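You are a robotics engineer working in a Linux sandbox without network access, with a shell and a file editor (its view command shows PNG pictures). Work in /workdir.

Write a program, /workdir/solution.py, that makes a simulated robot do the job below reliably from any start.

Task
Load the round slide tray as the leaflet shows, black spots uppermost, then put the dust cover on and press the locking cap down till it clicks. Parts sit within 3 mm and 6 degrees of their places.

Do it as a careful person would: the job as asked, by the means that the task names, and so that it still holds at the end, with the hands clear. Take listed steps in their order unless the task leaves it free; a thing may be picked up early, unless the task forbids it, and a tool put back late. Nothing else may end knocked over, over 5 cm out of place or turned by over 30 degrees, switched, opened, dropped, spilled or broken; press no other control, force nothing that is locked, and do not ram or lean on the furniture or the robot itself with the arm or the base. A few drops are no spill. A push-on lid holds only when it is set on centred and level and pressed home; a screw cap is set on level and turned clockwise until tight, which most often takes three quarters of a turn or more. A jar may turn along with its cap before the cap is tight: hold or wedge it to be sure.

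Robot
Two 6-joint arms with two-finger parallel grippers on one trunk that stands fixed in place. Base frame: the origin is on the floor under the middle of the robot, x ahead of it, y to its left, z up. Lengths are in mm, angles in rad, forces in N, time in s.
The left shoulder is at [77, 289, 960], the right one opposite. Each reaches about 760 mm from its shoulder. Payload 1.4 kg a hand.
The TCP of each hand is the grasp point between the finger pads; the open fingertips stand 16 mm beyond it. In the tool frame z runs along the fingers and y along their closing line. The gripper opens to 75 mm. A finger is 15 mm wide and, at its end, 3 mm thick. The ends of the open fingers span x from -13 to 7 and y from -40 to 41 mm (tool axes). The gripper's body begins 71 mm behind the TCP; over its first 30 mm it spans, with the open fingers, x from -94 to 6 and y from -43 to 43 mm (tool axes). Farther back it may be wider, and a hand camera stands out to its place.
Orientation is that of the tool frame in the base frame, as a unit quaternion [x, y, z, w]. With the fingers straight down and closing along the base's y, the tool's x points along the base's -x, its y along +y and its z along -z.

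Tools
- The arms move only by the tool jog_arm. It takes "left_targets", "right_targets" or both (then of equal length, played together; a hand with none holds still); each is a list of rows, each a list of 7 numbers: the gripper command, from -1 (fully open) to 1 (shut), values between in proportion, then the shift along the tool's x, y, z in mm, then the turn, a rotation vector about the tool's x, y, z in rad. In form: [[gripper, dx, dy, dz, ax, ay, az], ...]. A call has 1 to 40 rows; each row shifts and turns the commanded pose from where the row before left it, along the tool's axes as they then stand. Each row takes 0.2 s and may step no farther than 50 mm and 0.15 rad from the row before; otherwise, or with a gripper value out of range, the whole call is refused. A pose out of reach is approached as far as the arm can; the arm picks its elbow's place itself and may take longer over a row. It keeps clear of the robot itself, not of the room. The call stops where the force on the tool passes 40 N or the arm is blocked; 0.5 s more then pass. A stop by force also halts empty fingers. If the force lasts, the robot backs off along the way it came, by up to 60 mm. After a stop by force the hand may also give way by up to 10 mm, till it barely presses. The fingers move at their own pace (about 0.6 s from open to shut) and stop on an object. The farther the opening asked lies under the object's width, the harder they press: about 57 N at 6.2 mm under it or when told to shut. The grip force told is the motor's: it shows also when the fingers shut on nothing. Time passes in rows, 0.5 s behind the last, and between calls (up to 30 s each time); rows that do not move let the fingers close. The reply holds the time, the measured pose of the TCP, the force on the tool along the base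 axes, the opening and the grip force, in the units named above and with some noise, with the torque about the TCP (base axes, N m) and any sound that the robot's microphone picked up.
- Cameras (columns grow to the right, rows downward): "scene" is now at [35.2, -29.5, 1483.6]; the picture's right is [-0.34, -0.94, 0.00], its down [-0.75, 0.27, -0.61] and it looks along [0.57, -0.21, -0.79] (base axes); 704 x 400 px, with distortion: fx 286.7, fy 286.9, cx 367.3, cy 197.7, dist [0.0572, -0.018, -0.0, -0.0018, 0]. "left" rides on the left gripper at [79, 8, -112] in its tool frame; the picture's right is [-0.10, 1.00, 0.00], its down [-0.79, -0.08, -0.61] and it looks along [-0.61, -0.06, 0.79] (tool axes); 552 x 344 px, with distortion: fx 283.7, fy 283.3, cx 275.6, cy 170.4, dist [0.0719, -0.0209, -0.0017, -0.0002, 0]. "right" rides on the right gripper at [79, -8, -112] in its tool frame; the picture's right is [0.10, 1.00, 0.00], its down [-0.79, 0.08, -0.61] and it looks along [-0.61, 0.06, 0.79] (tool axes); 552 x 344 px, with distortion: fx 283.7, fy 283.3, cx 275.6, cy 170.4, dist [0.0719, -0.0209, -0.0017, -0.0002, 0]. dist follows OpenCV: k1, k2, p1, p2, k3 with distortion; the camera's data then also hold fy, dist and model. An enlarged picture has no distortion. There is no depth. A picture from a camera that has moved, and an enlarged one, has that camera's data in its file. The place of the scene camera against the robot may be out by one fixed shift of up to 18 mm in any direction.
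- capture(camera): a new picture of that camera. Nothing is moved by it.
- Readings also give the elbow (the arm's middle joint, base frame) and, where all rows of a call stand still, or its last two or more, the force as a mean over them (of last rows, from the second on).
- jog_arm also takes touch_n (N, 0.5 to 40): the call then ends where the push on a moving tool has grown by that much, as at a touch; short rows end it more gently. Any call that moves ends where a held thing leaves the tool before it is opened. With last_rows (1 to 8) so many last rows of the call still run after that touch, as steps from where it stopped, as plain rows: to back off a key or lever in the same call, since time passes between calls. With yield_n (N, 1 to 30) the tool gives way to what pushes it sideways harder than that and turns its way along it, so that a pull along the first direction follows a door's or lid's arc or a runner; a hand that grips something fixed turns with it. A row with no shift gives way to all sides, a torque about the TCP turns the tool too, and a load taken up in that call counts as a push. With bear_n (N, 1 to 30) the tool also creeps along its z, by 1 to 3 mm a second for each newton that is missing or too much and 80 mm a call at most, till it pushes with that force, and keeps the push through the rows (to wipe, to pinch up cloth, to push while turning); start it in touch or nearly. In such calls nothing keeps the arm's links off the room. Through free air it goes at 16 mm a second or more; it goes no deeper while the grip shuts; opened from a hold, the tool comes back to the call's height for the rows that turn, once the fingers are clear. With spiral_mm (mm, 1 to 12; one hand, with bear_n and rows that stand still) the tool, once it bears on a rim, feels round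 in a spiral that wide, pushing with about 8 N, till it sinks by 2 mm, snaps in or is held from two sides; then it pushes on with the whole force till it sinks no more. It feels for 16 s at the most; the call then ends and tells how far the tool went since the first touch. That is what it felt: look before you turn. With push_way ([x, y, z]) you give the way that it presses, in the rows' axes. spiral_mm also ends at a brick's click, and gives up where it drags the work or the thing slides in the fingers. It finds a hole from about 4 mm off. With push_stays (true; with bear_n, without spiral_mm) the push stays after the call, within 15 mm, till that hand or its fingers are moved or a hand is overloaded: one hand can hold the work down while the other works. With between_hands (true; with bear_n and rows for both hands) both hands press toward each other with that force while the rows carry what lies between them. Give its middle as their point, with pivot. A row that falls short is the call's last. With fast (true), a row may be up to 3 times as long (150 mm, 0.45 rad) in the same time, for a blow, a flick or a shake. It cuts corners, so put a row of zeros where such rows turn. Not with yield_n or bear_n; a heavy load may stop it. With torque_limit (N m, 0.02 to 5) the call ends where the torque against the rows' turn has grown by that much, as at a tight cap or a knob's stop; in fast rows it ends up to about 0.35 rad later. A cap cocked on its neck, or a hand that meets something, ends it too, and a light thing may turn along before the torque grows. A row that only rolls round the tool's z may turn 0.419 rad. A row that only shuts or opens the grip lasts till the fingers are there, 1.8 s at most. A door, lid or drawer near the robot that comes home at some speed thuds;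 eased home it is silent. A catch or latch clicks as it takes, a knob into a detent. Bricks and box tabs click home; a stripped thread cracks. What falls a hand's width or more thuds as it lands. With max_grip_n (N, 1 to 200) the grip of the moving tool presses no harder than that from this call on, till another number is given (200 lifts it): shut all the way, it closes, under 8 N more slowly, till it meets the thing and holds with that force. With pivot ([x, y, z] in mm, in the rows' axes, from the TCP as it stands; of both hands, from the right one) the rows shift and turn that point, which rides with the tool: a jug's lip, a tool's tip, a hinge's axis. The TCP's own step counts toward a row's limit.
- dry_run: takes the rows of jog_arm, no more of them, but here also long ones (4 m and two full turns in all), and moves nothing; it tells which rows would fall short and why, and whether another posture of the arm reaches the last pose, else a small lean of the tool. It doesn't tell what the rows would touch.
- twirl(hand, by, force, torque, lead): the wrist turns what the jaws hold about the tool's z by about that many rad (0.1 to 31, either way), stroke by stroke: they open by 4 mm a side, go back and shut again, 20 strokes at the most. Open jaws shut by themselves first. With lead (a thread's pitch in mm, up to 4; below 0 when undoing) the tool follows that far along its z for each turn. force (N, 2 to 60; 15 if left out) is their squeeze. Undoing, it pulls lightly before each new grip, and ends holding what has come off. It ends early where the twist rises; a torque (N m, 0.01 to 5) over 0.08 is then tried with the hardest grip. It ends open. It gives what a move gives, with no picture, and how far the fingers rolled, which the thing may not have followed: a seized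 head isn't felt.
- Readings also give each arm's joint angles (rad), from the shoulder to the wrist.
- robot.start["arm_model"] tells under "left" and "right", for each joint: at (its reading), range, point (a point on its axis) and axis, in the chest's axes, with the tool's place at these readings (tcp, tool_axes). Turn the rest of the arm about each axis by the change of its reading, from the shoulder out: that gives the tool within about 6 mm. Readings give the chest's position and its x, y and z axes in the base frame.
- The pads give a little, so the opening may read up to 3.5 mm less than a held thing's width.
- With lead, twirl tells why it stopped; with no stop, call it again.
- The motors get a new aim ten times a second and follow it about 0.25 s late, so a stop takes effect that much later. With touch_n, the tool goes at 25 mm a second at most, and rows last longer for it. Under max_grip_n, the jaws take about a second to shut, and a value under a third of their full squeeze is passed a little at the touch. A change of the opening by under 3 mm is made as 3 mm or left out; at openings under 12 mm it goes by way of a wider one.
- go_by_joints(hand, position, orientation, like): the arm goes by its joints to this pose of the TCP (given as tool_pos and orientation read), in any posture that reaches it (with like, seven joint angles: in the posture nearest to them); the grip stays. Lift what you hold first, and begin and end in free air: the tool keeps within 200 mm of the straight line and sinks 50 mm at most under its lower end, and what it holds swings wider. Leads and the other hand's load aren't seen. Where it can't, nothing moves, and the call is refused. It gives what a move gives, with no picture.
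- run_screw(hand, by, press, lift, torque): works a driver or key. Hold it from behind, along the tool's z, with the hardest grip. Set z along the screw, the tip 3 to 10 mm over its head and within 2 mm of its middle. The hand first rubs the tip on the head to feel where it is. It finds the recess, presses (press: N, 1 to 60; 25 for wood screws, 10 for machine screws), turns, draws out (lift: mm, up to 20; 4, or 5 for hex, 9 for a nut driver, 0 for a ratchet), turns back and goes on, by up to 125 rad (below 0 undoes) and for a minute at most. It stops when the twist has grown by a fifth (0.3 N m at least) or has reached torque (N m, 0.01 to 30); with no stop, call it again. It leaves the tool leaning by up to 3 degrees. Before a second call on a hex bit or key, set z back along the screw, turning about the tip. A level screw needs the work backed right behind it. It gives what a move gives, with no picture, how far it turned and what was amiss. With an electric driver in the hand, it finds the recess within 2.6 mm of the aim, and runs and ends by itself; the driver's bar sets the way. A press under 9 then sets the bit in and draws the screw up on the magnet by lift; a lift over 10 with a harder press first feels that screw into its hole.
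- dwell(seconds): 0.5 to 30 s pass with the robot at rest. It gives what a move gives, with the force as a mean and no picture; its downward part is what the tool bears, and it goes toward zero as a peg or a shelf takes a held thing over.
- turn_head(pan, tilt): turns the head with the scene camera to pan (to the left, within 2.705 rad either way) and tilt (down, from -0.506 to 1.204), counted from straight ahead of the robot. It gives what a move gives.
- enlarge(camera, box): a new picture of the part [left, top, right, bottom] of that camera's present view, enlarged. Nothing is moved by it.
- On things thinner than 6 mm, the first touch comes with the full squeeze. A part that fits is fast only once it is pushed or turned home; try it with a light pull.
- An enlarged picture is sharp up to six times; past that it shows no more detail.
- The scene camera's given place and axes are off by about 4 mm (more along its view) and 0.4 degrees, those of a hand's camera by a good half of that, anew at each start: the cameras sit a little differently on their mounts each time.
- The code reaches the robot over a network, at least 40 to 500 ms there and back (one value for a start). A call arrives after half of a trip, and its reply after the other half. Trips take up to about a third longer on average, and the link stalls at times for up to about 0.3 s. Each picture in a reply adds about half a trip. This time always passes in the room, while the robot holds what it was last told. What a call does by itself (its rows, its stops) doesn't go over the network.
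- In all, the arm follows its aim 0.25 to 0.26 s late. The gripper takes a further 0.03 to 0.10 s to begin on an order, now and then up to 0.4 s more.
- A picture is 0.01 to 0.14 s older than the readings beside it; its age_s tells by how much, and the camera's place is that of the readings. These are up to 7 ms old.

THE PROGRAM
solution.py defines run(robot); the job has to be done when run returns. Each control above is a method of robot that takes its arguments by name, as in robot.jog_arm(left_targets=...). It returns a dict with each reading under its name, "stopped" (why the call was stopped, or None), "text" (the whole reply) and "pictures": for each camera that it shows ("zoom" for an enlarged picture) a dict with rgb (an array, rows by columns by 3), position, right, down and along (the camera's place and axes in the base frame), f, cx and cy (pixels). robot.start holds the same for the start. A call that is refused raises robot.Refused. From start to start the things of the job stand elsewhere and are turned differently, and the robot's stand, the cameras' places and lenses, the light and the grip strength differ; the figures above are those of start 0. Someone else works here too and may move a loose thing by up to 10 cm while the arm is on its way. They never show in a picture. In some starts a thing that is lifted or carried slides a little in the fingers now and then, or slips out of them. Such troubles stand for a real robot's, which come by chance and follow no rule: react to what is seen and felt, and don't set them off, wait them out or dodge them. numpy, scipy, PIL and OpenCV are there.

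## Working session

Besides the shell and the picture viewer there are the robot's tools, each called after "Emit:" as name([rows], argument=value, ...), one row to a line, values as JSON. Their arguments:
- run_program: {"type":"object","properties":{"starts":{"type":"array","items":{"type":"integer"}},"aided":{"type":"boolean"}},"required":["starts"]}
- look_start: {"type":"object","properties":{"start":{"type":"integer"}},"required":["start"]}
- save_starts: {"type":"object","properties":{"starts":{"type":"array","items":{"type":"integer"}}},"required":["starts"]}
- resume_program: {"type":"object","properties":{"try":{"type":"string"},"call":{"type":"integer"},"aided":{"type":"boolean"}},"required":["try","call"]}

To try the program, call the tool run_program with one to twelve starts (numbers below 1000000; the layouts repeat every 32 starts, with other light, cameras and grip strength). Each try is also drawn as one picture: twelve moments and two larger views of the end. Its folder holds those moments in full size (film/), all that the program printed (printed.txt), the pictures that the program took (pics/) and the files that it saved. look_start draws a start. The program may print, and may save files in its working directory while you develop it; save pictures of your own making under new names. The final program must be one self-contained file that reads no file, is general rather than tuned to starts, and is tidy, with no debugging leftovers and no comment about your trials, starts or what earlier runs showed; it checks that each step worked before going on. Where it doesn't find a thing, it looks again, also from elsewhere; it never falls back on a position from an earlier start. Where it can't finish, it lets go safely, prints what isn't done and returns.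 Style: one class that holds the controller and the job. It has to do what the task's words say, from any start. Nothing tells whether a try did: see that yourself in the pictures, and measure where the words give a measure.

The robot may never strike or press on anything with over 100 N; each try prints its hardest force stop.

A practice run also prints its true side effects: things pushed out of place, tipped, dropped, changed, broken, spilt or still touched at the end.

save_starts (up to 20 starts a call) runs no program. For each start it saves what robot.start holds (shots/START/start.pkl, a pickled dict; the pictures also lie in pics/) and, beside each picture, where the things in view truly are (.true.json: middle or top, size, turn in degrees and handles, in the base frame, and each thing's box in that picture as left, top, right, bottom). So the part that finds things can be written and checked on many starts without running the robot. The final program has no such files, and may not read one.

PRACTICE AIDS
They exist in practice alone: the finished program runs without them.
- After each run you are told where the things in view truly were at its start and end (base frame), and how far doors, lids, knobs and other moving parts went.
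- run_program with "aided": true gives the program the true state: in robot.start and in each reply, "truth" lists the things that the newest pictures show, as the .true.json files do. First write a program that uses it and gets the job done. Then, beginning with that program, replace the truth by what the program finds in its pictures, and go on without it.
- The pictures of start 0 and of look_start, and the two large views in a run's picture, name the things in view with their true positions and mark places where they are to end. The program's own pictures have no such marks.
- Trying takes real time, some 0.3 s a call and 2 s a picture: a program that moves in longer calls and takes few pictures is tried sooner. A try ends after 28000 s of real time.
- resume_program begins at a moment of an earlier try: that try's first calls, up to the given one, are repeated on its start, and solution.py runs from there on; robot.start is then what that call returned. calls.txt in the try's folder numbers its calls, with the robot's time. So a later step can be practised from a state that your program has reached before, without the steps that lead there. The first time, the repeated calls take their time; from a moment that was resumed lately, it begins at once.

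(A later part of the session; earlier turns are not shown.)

```bash
cd /workdir/dev; ls; wc -l p*.py; cat p1_geom.py p2_models.py
```

```text
__pycache__
base.py
build.sh
cal5.pkl
data.py
full.py
kin.py
mont.py
old
p1_geom.py
p2_models.py
p3_arm.py
p4_ctrl.py
p5_job.py
redo.py
sag.pkl
show.py
sm.sh
sol.py
sol_v1.py
sub.py
t1.py
t10.py
t11.py
t12.py
t13.py
t14.py
t15.py
t16.py
t17.py
t18.py
t19.py
t2.py
t20.py
t21.py
t22.py
t23.py
t24.py
t25.py
t3.py
t4.py
t5.py
t6.py
t7.py
t8.py
t9.py
vis.py
wrap.py
  386 p1_geom.py
  157 p2_models.py
   73 p3_arm.py
  495 p4_ctrl.py
  378 p5_job.py
 1489 total
"""Load the round slide tray, put its dust cover on and click the locking cap home.

Lengths are in mm and angles in rad; a pose is a 4 x 4 matrix. The arms are soft and their
readings are some degrees off, so every grasp and every placing is aimed by fitting a model
of the part to a picture from the camera of the hand that does it.
"""
import math
from types import SimpleNamespace

import cv2
import numpy as np
from scipy.optimize import linear_sum_assignment
from scipy.spatial.transform import Rotation

# The leaflet's order, clockwise from the red mark.
ORDER = ("blue", "yellow", "red", "white", "green", "orange", "purple", "pink")

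# Sizes of the parts; heights count from the table.
TABLE = 740.0
SLIDE, SLIDE_THICK = 50.0, 3.0
TRAY_R, TRAY_TOP, RIM_R, RIM_TOP = 88.0, 31.2, 83.0, 33.2
SLOT_R, SLOT_HALF, SLOT_FLOOR, PITCH = 57.0, 2.05, 6.0, math.pi / 6
HUB_R, HUB_TOP, PIN_R, PIN_TOP = 19.8, 57.2, 6.0, 88.0
RACK_PITCH, RACK_TOP, RACK_HALF, RACK_FLOOR, RACK_GAP = 36.0, 22.0, 33.0, 6.0, 4.6
COVER_R, COVER_TOP, KNOB_R, KNOB_TOP = 92.2, 18.0, 20.0, 34.0
CAP_R, CAP_TOP = 12.8, 21.0

# The tints that edges are sought by; an edge's layer is its tint's number here, 0 is brightness.
TINTS = {"bright": None, "blue": (36, 66, 142), "yellow": (209, 180, 50), "red": (130, 23, 20),
         "white": (220, 215, 215), "green": (46, 110, 58), "orange": (180, 92, 34), "purple": (88, 48, 132),
         "pink": (208, 134, 157), "any": None, "clear": (122, 118, 116), "wood": (163, 127, 89)}
LAYERS = list(TINTS)

X, Y, Z = np.eye(3)
SLIDE_HALF, FILM_HALF = np.array([SLIDE, SLIDE_THICK, SLIDE]) / 2, np.array([18, 2.4, 13])
DEG = math.pi / 180
PROBE = np.array([0.1] * 3 + [0.001] * 3)


# ---------------------------------------------------------------- geometry

def turn(vector):
    return cv2.Rodrigues(np.asarray(vector, float))[0]


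def turn_of(rotation):
    return Rotation.from_matrix(rotation).as_rotvec()


def frame(place=(0, 0, 0), rotation=np.eye(3)):
    pose = np.eye(4)
    pose[:3, :3], pose[:3, 3] = rotation, place
    return pose


def nudge(step):
    """The pose of a small shift and turn, given as six numbers."""
    return frame(step[:3], turn(step[3:6]))


def step_of(pose):
    return np.r_[pose[:3, 3], turn_of(pose[:3, :3])]


def inverse(pose):
    return frame(-pose[:3, :3].T @ pose[:3, 3], pose[:3, :3].T)


def apply(pose, points):
    return np.asarray(points, float) @ pose[:3, :3].T + pose[:3, 3]


def upright(place, yaw=0.0):
    return frame(place, turn(Z * yaw))


def raised(pose, height):
    return frame(Z * height) @ pose


def backed(pose, length):
    """A tool's pose, drawn back along its fingers."""
    return pose @ frame(-Z * length)


def heading(vector):
    return math.atan2(vector[1], vector[0])


def wrap(angle):
    return (angle + math.pi) % math.tau - math.pi


def unit(vector):
    return vector / np.linalg.norm(vector, axis=-1, keepdims=True)


def radial(angles):
    return np.stack([np.cos(angles), np.sin(angles), np.zeros_like(angles)], -1)


def pointing(azimuth, tilt):
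    """Fingers down, then leant by tilt so that they point towards azimuth."""
    return turn(Z * azimuth) @ turn(-Y * tilt) @ np.diag([-1.0, 1.0, -1.0])


def square(rotation):
    u, _, v = np.linalg.svd(rotation)
    return u @ v


# ---------------------------------------------------------------- cameras

def make_view(picture):
    axes = square(np.c_[picture["right"], picture["down"], picture["along"]])
    return SimpleNamespace(
        rgb=picture["rgb"], pose=frame(picture["position"], axes),
        f=np.array([picture["f"], picture.get("fy", picture["f"])]),
        c=np.array([picture["cx"], picture["cy"]]),
        dist=np.array(picture.get("dist", np.zeros(5)), float),
        smooth=cv2.GaussianBlur(picture["rgb"].astype(np.float32), (0, 0), 0.7),
        clear=np.ones(picture["rgb"].shape[:2], np.uint8), layers={})


def hue(rgb):
    """A colour's shares of red, green and blue; the darkest count as grey."""
    rgb = np.asarray(rgb, np.float32) + 5
    return rgb / rgb.sum(-1, keepdims=True)


def layer(view, name):
    """A picture's brightness (1 if well lit), or its likeness (0 to 1) to a tint or to any but wood."""
    if name not in view.layers:
        value = view.smooth.max(2)
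        if name == "bright":
            image = value / np.percentile(value, 70)
        elif name == "any":
            image = 1 - layer(view, "wood")
        else:
            tint = hue(TINTS[name])
            apart = max(0.11, np.linalg.norm(tint - hue(TINTS["wood"])))
            lit = np.clip((value - 50) / (150 if name == "white" else 30), 0, 1) if apart < 0.13 else 1
            image = np.exp(-np.square(hue(view.smooth) - tint).sum(2) / (0.7 * apart) ** 2) * lit
        view.layers[name] = image.astype(np.float32)
    return view.layers[name]


def project(view, points):
    local = (np.asarray(points, float) - view.pose[:3, 3]) @ view.pose[:3, :3]
    depth = np.maximum(local[..., 2], 1.0)
    x, y = local[..., 0] / depth, local[..., 1] / depth
    k1, k2, p1, p2, k3 = view.dist
    r = np.minimum(x * x + y * y, 2.4)
    gain = 1 + r * (k1 + r * (k2 + r * k3))
    return np.stack([x * gain + 2 * p1 * x * y + p2 * (r + 2 * x * x),
                     y * gain + p1 * (r + 2 * y * y) + 2 * p2 * x * y], -1) * view.f + view.c


def on_level(view, pixels, height):
    """Where the rays through these pixels meet a level plane."""
    matrix = np.array([[view.f[0], 0, view.c[0]], [0, view.f[1], view.c[1]], [0, 0, 1]])
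    flat = cv2.undistortPoints(np.asarray(pixels, float).reshape(-1, 1, 2), matrix, view.dist)
    rays = np.c_[flat.reshape(-1, 2), np.ones(len(flat))] @ view.pose[:3, :3].T
    return view.pose[:3, 3] + rays * ((height - view.pose[2, 3]) / rays[:, 2:])


def sample(image, pixels, method=cv2.INTER_LINEAR):
    """The picture's values at these pixels; 0 outside of it."""
    pixels = np.asarray(pixels, np.float32)
    if not pixels.size:
        return np.zeros(pixels.shape[:-1] + image.shape[2:], image.dtype)
    rows = pixels.reshape(len(pixels), -1, 2)
    return cv2.remap(image, rows, None, method).reshape(pixels.shape[:-1] + image.shape[2:])


def in_sight(view, points):
    return sample(view.clear, project(view, points), cv2.INTER_NEAREST) > 0


def hand_pieces(width):
    """Corners of the convex pieces of a gripper that is open so wide, in its tool frame."""
    outline = ((16, -7, 3), (0, -19, 7), (-40, -55, 18), (-66, -97, 25))
    pieces = [np.array([(x, side * (width / 2 + y), z) for z, back, thick in outline[i:i + 2]
                        for x in (6, back) for y in (0, thick)])
              for side in (1, -1) for i in range(3)]
    reach = max(52, width / 2 + 25)
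    pieces.append(np.array([(x, y, z) for x in (-97, 10) for y in (-reach, reach) for z in (-62, -95)]))
    return pieces


def blank(view, points, margin):
    """Mark the outline round these points as hidden."""
    hull = cv2.convexHull(np.clip(project(view, points), -4000, 4000).astype(np.int32))
    cv2.fillConvexPoly(view.clear, hull, 0)
    if margin:
        cv2.polylines(view.clear, [hull], True, 0, 2 * margin)


# ---------------------------------------------------------------- fitting edges

def edge_set(points, along, rising, tint="bright"):
    """Points on edges, each with the edge's direction and the side on which its layer rises."""
    points = np.asarray(points, float).reshape(-1, 3)
    spread = [np.broadcast_to(v, points.shape) for v in (along, rising)]
    return np.c_[points, spread[0], spread[1], np.full(len(points), LAYERS.index(tint))]


def edge_normals(view, pose, edges):
    """Where the edge points lie in the picture, and which way their layers rise there."""
    points = apply(pose, edges[:, :3])
    pixels = project(view, points)
    along = unit(project(view, points + 0.5 * edges[:, 3:6] @ pose[:3, :3].T) - pixels + 1e-9)
    normal = np.c_[-along[:, 1], along[:, 0]]
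    rising = project(view, points + 0.5 * edges[:, 6:9] @ pose[:3, :3].T) - pixels
    return pixels, normal * np.where((rising * normal).sum(1) < 0, -1, 1)[:, None]


def seek_edges(view, pose, edges, reach):
    """Search across each edge for the sharpest step at which its layer rises."""
    pixels, normal = edge_normals(view, pose, edges)
    offsets = np.arange(-reach - 1, reach + 1.01, 0.5)
    path = pixels[:, None] + offsets[:, None] * normal[:, None]
    rise, gate = np.zeros((2, len(edges), len(offsets) - 2))
    for index in np.unique(edges[:, 9]).astype(int):
        chosen, image = edges[:, 9] == index, layer(view, LAYERS[index])
        if index == 0:
            profile = sample(image, path[chosen])
            rise[chosen], gate[chosen] = profile[:, 2:] - profile[:, :-2], 1
        else:
            profile, inner, step = sample(view.smooth, path[chosen]) / 220, path[chosen, 1:-1], normal[chosen, None]
            rise[chosen] = np.linalg.norm(profile[:, 2:] - profile[:, :-2], axis=2)
            gate[chosen] = np.clip(2.5 * (sample(image, inner + 1.6 * step) - sample(image, inner - 2.2 * step)), 0, 1)
    clear = sample(view.clear, path, cv2.INTER_NEAREST) > 0
    rise[~(clear[:, 2:] & clear[:, :-2])] = -1
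    peaks = (rise[:, 1:-1] >= np.maximum(rise[:, :-2], rise[:, 2:])) & (np.minimum(rise[:, :-2], rise[:, 2:]) > 0)
    merit = peaks * rise[:, 1:-1] * gate[:, 1:-1]
    rows, best = np.arange(len(edges)), (merit * (1 - 0.35 * (offsets[2:-2] / reach) ** 2)).argmax(1)
    low, top, high = (rise[rows, best + i] for i in range(3))
    offset = offsets[best + 2] + 0.25 * (low - high) / np.minimum(low - 2 * top + high, -1e-9)
    seen = clear[:, len(offsets) // 2]
    found = seen & (merit[rows, best] > np.where(edges[:, 9] == 0, 0.02, 0.012))
    return pixels + np.where(found, offset, 0)[:, None] * normal, normal, found, seen


def fit_edges(view, pose, model, reaches, expected, weight):
    """Move a pose until the model's edges lie on the picture's.

    model(eye) gives the edges seen from a point of the thing's frame; weight (6 x 6) holds the
    pose to the expected one. Blur may move all edges alike, which is fitted too. The result
    tells how many edge points agree, what share that is of those in sight, and how firmly they
    fix each of the six directions.
    """
    nudges = [nudge(row) for row in np.diag(PROBE)]
    for reach in reaches:
        edges = model(apply(inverse(pose), view.pose[:3, 3]))
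        targets, normal, found, seen = seek_edges(view, pose, edges, reach)
        if found.sum() < 8:
            return SimpleNamespace(pose=pose, agree=0, share=0.0, seen=seen.sum())
        points, targets, normal = edges[found, :3], targets[found], normal[found]

        def misses(trial):
            return ((project(view, apply(trial, points)) - targets) * normal).sum(1)

        scale, blur = max(0.7, reach / 3.5), 0.0
        for soft in (2 * scale, 1.4 * scale, scale, scale):
            miss = misses(pose)
            slope = np.stack([misses(pose @ small) - miss for small in nudges], 1) / PROBE
            trust = 1 / (soft * (1 + ((miss - blur) / soft) ** 2)) ** 2
            common = trust / (trust.sum() + 0.4 ** -2)
            blur = common @ miss
            firmness = slope.T @ (trust[:, None] * (slope - common @ slope))
            pull = slope.T @ (trust * (miss - blur)) + weight @ step_of(inverse(expected) @ pose)
            pose = pose @ nudge(-np.linalg.solve(firmness + weight, pull))
    agree = int((np.abs(misses(pose) - np.clip(blur, -0.5, 0.5)) < 0.9).sum())
    return SimpleNamespace(pose=pose, agree=agree, share=agree / seen.sum(), seen=seen.sum(), firmness=firmness)


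def likely_shifts(view, pose, model, spread, count):
    """Poses within this spread (6 x 6) that move the whole outline onto the picture's edges."""
    edges = model(apply(inverse(pose), view.pose[:3, 3]))
    edges = edges[::max(1, len(edges) // 160)]
    pixels, normal = edge_normals(view, pose, edges)
    middle = edges[:, :3].mean(0)
    slope = np.stack([project(view, apply(pose @ nudge(row), middle)) - project(view, apply(pose, middle))
                      for row in np.diag(PROBE)], 1) / PROBE
    scatter = slope @ spread @ slope.T
    reach = int(min(90, 3.2 * math.sqrt(scatter.diagonal().max()))) // 2 * 2 + 2
    steps = np.arange(-reach, reach + 1, 2)
    shifts = np.stack(np.meshgrid(steps, steps, indexing="ij"), -1)
    places = np.rint(pixels).astype(int) + shifts[:, :, None]
    column = np.clip(places[..., 0], 0, view.clear.shape[1] - 1)
    row = np.clip(places[..., 1], 0, view.clear.shape[0] - 1)
    clear = cv2.erode(view.clear, np.ones((5, 5)), borderValue=0)
    score = np.zeros(shifts.shape[:2], np.float32)
    for index in np.unique(edges[:, 9]).astype(int):
        chosen = edges[:, 9] == index
        down, right = (g * clear for g in np.gradient(cv2.GaussianBlur(layer(view, LAYERS[index]), (0, 0), 1.6)))
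        at = row[..., chosen], column[..., chosen]
        score += np.tanh(20 * (right[at] * normal[chosen, 0] + down[at] * normal[chosen, 1])).sum(-1)
    tops = score >= cv2.dilate(score, np.ones((5, 5)))
    best = shifts[tops][np.argsort(-score[tops])[:count]]
    return [pose @ nudge(spread @ slope.T @ np.linalg.solve(scatter, shift)) for shift in best]


def match(view, expected, model, spread, good=0.75):
    """The best fit of a model within this spread (6 x 6) of its expected pose."""
    weight = np.linalg.inv(spread)
    fits = [fit_edges(view, expected, model, (6, 4, 3, 2), expected, weight)]
    if fits[0].share < good:
        fits += [fit_edges(view, start, model, (9, 7, 5, 4, 3, 2, 2), expected, weight)
                 for start in likely_shifts(view, expected, model, spread, 5)]
    return max(fits, key=lambda fit: fit.agree * fit.share)


def behind_post(points, eye, radius, top):
    """Whether an upright post on the frame's origin hides these points."""
    way = eye - points
    last = np.clip((top - points[:, 2]) / np.maximum(way[:, 2], 1e-6), 0, 1)
    nearest = np.clip(-(points[:, :2] * way[:, :2]).sum(1) / (way[:, :2] ** 2).sum(1), 0, last)
    gap = np.linalg.norm(points[:, :2] + nearest[:, None] * way[:, :2], axis=1)
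    return (gap < radius) & (points[:, 2] < top)


def behind_box(points, eye, half):
    """Whether a box of these half sizes about the frame's origin hides these points."""
    way = eye - points + 1e-9
    first, second = (-half - points) / way, (half - points) / way
    enter, leave = np.minimum(first, second).max(1), np.maximum(first, second).min(1)
    return (enter < leave) & (leave > 0) & (enter < 1)


def behind_slide(points, eye, slide, margin=2.0):
    back = inverse(slide)
    return behind_box(apply(back, points), apply(back, eye), SLIDE_HALF + margin)


def post_sides(eye, radius, heights, outward=1, tint="bright"):
    """The two upright outlines of a post on the frame's origin."""
    spread = math.acos(min(1.0, radius / math.hypot(eye[0], eye[1])))
    sides = radial(heading(eye) + np.array([spread, -spread]))
    return np.vstack([edge_set(side * radius + np.outer(heights, Z), Z, outward * side, tint) for side in sides])


def ring_edges(eye, radius, height, facing, count=72, outward=1, tint="bright"):
    """The part of a level ring whose outside faces the eye by a cosine within this range."""
    out = radial((np.arange(count) + 0.5) * math.tau / count)
    cosine = (unit((eye - out * radius) * [1, 1, 0]) * out).sum(1)
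    out = out[(cosine >= facing[0]) & (cosine <= facing[1])]
    return edge_set(out * radius + Z * height, np.cross(Z, out), outward * out, tint)


# ---------------------------------------------------------------- the tray

def seat(slot):
    """Where a slide stands in the tray's frame; slot 0 is the first, and x points to the hub."""
    return upright(radial(np.array(-slot * PITCH)) * SLOT_R + Z * (SLOT_FLOOR + SLIDE / 2), math.pi - slot * PITCH)


def tray_edges(eye, loaded=()):
    parts = [ring_edges(eye, TRAY_R, RIM_TOP, (-1, -0.1)), ring_edges(eye, TRAY_R, 0, (0.4, 1), 48)]
    for slot in range(12):
        out = radial(np.array(-slot * PITCH))
        across = np.cross(Z, out)
        slant = eye @ across / max(eye[2] - TRAY_TOP, 1.0)
        line = np.outer(np.arange(36.0, 78, 4), out)
        for side in (1, -1) if slot not in loaded else ():
            if side * slant > 0.59:
                parts.append(edge_set(line + side * 3.4 * across + Z * TRAY_TOP, out, side * across))
            elif side * slant > -1.1:
                parts.append(edge_set(line + side * SLOT_HALF * across + Z * (TRAY_TOP - 2.3), out, side * across))
        if eye @ out > 31.2 - 0.5 * (eye[2] - TRAY_TOP):
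            parts.append(edge_set(31.2 * out + np.outer([-5.5, 5.5], across) + Z * TRAY_TOP, across, out))
        out = radial(np.array((0.5 - slot) * PITCH))
        across = np.cross(Z, out)
        chord = 81.8 * out + np.outer([-10.0, -5, 0, 5, 10], across) + Z * TRAY_TOP
        lip = chord + (eye - chord) * (RIM_TOP - TRAY_TOP) / max(eye[2] - TRAY_TOP, 1.0)
        hidden = np.linalg.norm(lip[:, :2], axis=1) > RIM_R
        lip = unit(lip[hidden] * [1, 1, 0])
        parts += [edge_set(chord[~hidden], across, -out), edge_set(lip * RIM_R + Z * RIM_TOP, np.cross(Z, lip), -lip)]
    edges = np.vstack(parts)
    edges = edges[~behind_post(edges[:, :3], eye, HUB_R + 2, HUB_TOP + 2)]
    edges = np.vstack([edges, ring_edges(eye, HUB_R, HUB_TOP, (-1, -0.3), 36), post_sides(eye, HUB_R, [44, 48, 52])])
    hidden = behind_post(edges[:, :3], eye, PIN_R + 2, PIN_TOP + 2)
    for slot in loaded:
        hidden |= behind_slide(edges[:, :3], eye, seat(slot))
    return edges[~hidden]


# ---------------------------------------------------------------- slides, rack, cover and cap

def slide_edges(eye, colour):
    """The outline of a slide, which is thin along its y, less what lies close behind its film."""
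    half, axes, parts = SLIDE_HALF, np.eye(3), []
    for along in range(3):
        first, second = (along + 1) % 3, (along + 2) % 3
        line = np.outer([-0.6, 0, 0.6] if along == 1 else np.arange(-22.5, 23, 3), axes[along])
        for one, other in ((1, 1), (1, -1), (-1, 1), (-1, -1)):
            shown = one * eye[first] > half[first], other * eye[second] > half[second]
            if shown[0] != shown[1]:
                corner = one * half[first] * axes[first] + other * half[second] * axes[second]
                inward = -other * axes[second] if shown[0] else -one * axes[first]
                parts.append(edge_set(line + corner, axes[along], inward, colour))
    edges = np.vstack(parts)
    return edges[~behind_box(edges[:, :3], eye, FILM_HALF)]


def moved(pose, edges):
    return np.c_[apply(pose, edges[:, :3]), edges[:, 3:6] @ pose[:3, :3].T, edges[:, 6:9] @ pose[:3, :3].T, edges[:, 9]]


def berth(index):
    """Where a slide stands in the rack's frame, whose y runs along the row."""
    return frame([0, (index - 3.5) * RACK_PITCH, RACK_FLOOR + SLIDE / 2])


def rack_edges(eye, racked):
    """The rack's slots and the slides in it; racked gives the tint for each slot that has one."""
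    near = math.copysign(RACK_HALF, eye[0])
    parts = []
    for index in range(8):
        for side in (1, -1):
            y = berth(index)[1, 3] + side * RACK_GAP / 2
            tops = [-30.0, 30.0] if index in racked else np.arange(-30, 31, 7.5)
            parts.append(edge_set([(x, y, RACK_TOP) for x in tops], X, side * Y))
            if abs(eye[0]) > RACK_HALF + 0.25 * eye[2]:
                parts.append(edge_set([(near, y, z) for z in (10, 14, 18)], Z, side * Y))
    for index, tint in racked.items():
        edges = moved(berth(index), slide_edges(eye - berth(index)[:3, 3], tint))
        parts.append(edges[edges[:, 2] > RACK_TOP + 2][::2])
    edges = np.vstack(parts)
    for index in racked:
        own = np.abs(edges[:, 1] - berth(index)[1, 3]) < SLIDE_THICK / 2 + 0.1
        edges = edges[own | ~behind_slide(edges[:, :3], eye, berth(index), 1.0)]
    return edges


def drum_edges(eye, radius, bottom, top, count, tint):
    """The outline of an upright drum of this tint."""
    heights = np.linspace(bottom, top, 6)[1:-1]
    far, near = (top, bottom) if eye[2] > top else (bottom, top)
    return np.vstack([ring_edges(eye, radius, far, (-1, -0.15), count, -1, tint),
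                      ring_edges(eye, radius, near, (0.15, 1), count, -1, tint),
                      post_sides(eye, radius, heights, -1, tint)])


def cover_edges(eye):
    return drum_edges(eye, COVER_R, 0, COVER_TOP, 96, "clear")


def cap_edges(eye):
    return drum_edges(eye, CAP_R, 0.6, CAP_TOP - 0.5, 36, "red")


def corners(thing):
    """The corners of a box round a thing, in its frame."""
    x, y, low, high = {"tray": (TRAY_R, TRAY_R, 0, HUB_TOP), "rack": (RACK_HALF, 142, 0, RACK_FLOOR + SLIDE),
                       "cover": (COVER_R, COVER_R, 0, COVER_TOP), "cap": (CAP_R, CAP_R, 0, CAP_TOP)
                       }.get(thing, (SLIDE / 2, SLIDE_THICK / 2, -SLIDE / 2, SLIDE / 2))
    return np.array([(a, b, c) for a in (-x, x) for b in (-y, y) for c in (low, high)])


def distance_to(thing, points):
    """How far these points of its frame are from the box or the drum round a thing."""
    if thing in ("tray", "cover", "cap"):
        points = np.c_[np.linalg.norm(points[:, :2], axis=1), 0 * points[:, 1], points[:, 2]]
    return np.linalg.norm(np.maximum(np.abs(points) - corners(thing).max(0), 0), axis=1)


# ---------------------------------------------------------------- searching the table

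def ring(radius, height, count=16):
    return radial(np.arange(count) * math.tau / count) * radius + Z * height


def pattern(thing, racked=()):
    """What a thing on the table looks like from afar: (layer, points, weight), and the turns to try."""
    if thing == "tray":
        return [("bright", ring(84, RIM_TOP), -1.5), ("bright", ring(22, TRAY_TOP, 8), -0.7),
                ("wood", ring(60, TRAY_TOP), -1), ("wood", ring(120, 0), 1), ("bright", ring(60, TRAY_TOP), 0.7)], [0]
    if thing == "cover":
        return [("clear", np.vstack([ring(45, COVER_TOP, 8), ring(80, COVER_TOP)]), 1), ("wood", ring(112, 0), 1),
                ("wood", ring(80, COVER_TOP), -0.5), ("clear", ring(112, 0), -1)], [0]
    if thing == "cap":
        return [("red", ring(6, CAP_TOP - 4, 6), 1.5), ("wood", ring(32, 0, 12), 1), ("red", ring(32, 0, 12), -1)], [0]
    if thing != "rack":
        return [(thing, ring(22, SLIDE_THICK), 2), (thing, ring(45, 0), -2), ("wood", ring(45, 0), 0.3)], [0]
    around = [(x, y, 0) for x in (-62, 62) for y in np.linspace(-140, 140, 6)]
    around += [(x, y, 0) for x in (-20, 20) for y in (-158, 158)]
    slots = [(x, (i - 3.5) * RACK_PITCH, RACK_TOP) for i in range(8) for x in (-28, 0, 28)]
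    blocks = [(x, (i - 3) * RACK_PITCH, RACK_TOP) for i in range(7) for x in (-28, 28)]
    parts = [("wood", around, 3), ("bright", slots, -2), ("bright", blocks, 1), ("wood", blocks, 1)]
    parts += [(tint, apply(berth(i), [(x, 0, 22) for x in (-18, 0, 18)]), 0.2) for i, tint in racked.items()]
    return parts, np.arange(-90, 90 if "any" in racked.values() else 270, 3) * DEG


def search(view, parts, yaws, centre, half, count, cell=3.0):
    """The poses, best first, at which a pattern matches within a square on the table."""
    edge = int(160 / cell)
    steps = (np.arange(2 * (int(half / cell) + edge) + 1) - int(half / cell) - edge) * cell
    grid = np.stack(np.meshgrid(centre[0] + steps, centre[1] + steps, [centre[2]], indexing="ij"), -1)[:, :, 0]
    size, maps = len(steps) - 2 * edge, {}
    for name, points, _ in parts:
        for height in {round(point[2]) for point in points}:
            if (name, height) not in maps:
                image = np.minimum(layer(view, name), 1.0)
                maps[name, height] = cv2.GaussianBlur(sample(image, project(view, grid + Z * height)), (0, 0), 0.7)
    best, best_yaw = np.full((size, size), -9, np.float32), np.zeros((size, size))
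    for yaw in yaws:
        score = np.zeros((size, size), np.float32)
        for name, points, weight in parts:
            for point in apply(upright(0 * Z, yaw), points):
                row, column = np.rint(point[:2] / cell).astype(int) + edge
                score += weight / len(points) * maps[name, round(point[2])][row:row + size, column:column + size]
        best_yaw[score > best] = yaw
        best = np.maximum(best, score)
    grid = grid[edge:-edge, edge:-edge]
    tops = (best >= cv2.dilate(best, np.ones((13, 13)))) & in_sight(view, grid)
    return [upright(grid[tops][i], best_yaw[tops][i]) for i in np.argsort(-best[tops])[:count]]


def tinted(view, tint, points):
    """How much of a tint the picture shows at those of these points that are in sight."""
    seen = in_sight(view, points)
    return sample(layer(view, tint), project(view, points))[seen].mean() if seen.any() else 0.0


def slide_shows(view, pose, colour):
    """How much of its colour a slide with this pose shows along its top."""
    return tinted(view, colour, apply(pose, [(x, 0, SLIDE / 2 - 0.7) for x in np.linspace(-20, 20, 9)]))


def tray_steps(view, pose, loaded):
    """By how many slots this pose of the tray must be turned to have the red mark and the slides right."""
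    mark = np.vstack([radial(np.array([0.3, 0.5, 0.7]) * PITCH) * r for r in (48, 56, 64)]) + Z * TRAY_TOP
    scores = []
    for steps in range(12):
        trial = pose @ upright(0 * Z, steps * PITCH)
        eye, points = apply(inverse(trial), view.pose[:3, 3]), mark
        for slot in loaded:
            points = points[~behind_slide(points, eye, seat(slot))]
        scores.append(tinted(view, "red", apply(trial, points)) * len(points) / 4.5 + 0.7 * (steps == 0)
                      + sum(slide_shows(view, trial @ seat(slot), ORDER[slot]) for slot in loaded))
    return int(np.argmax(scores))
```

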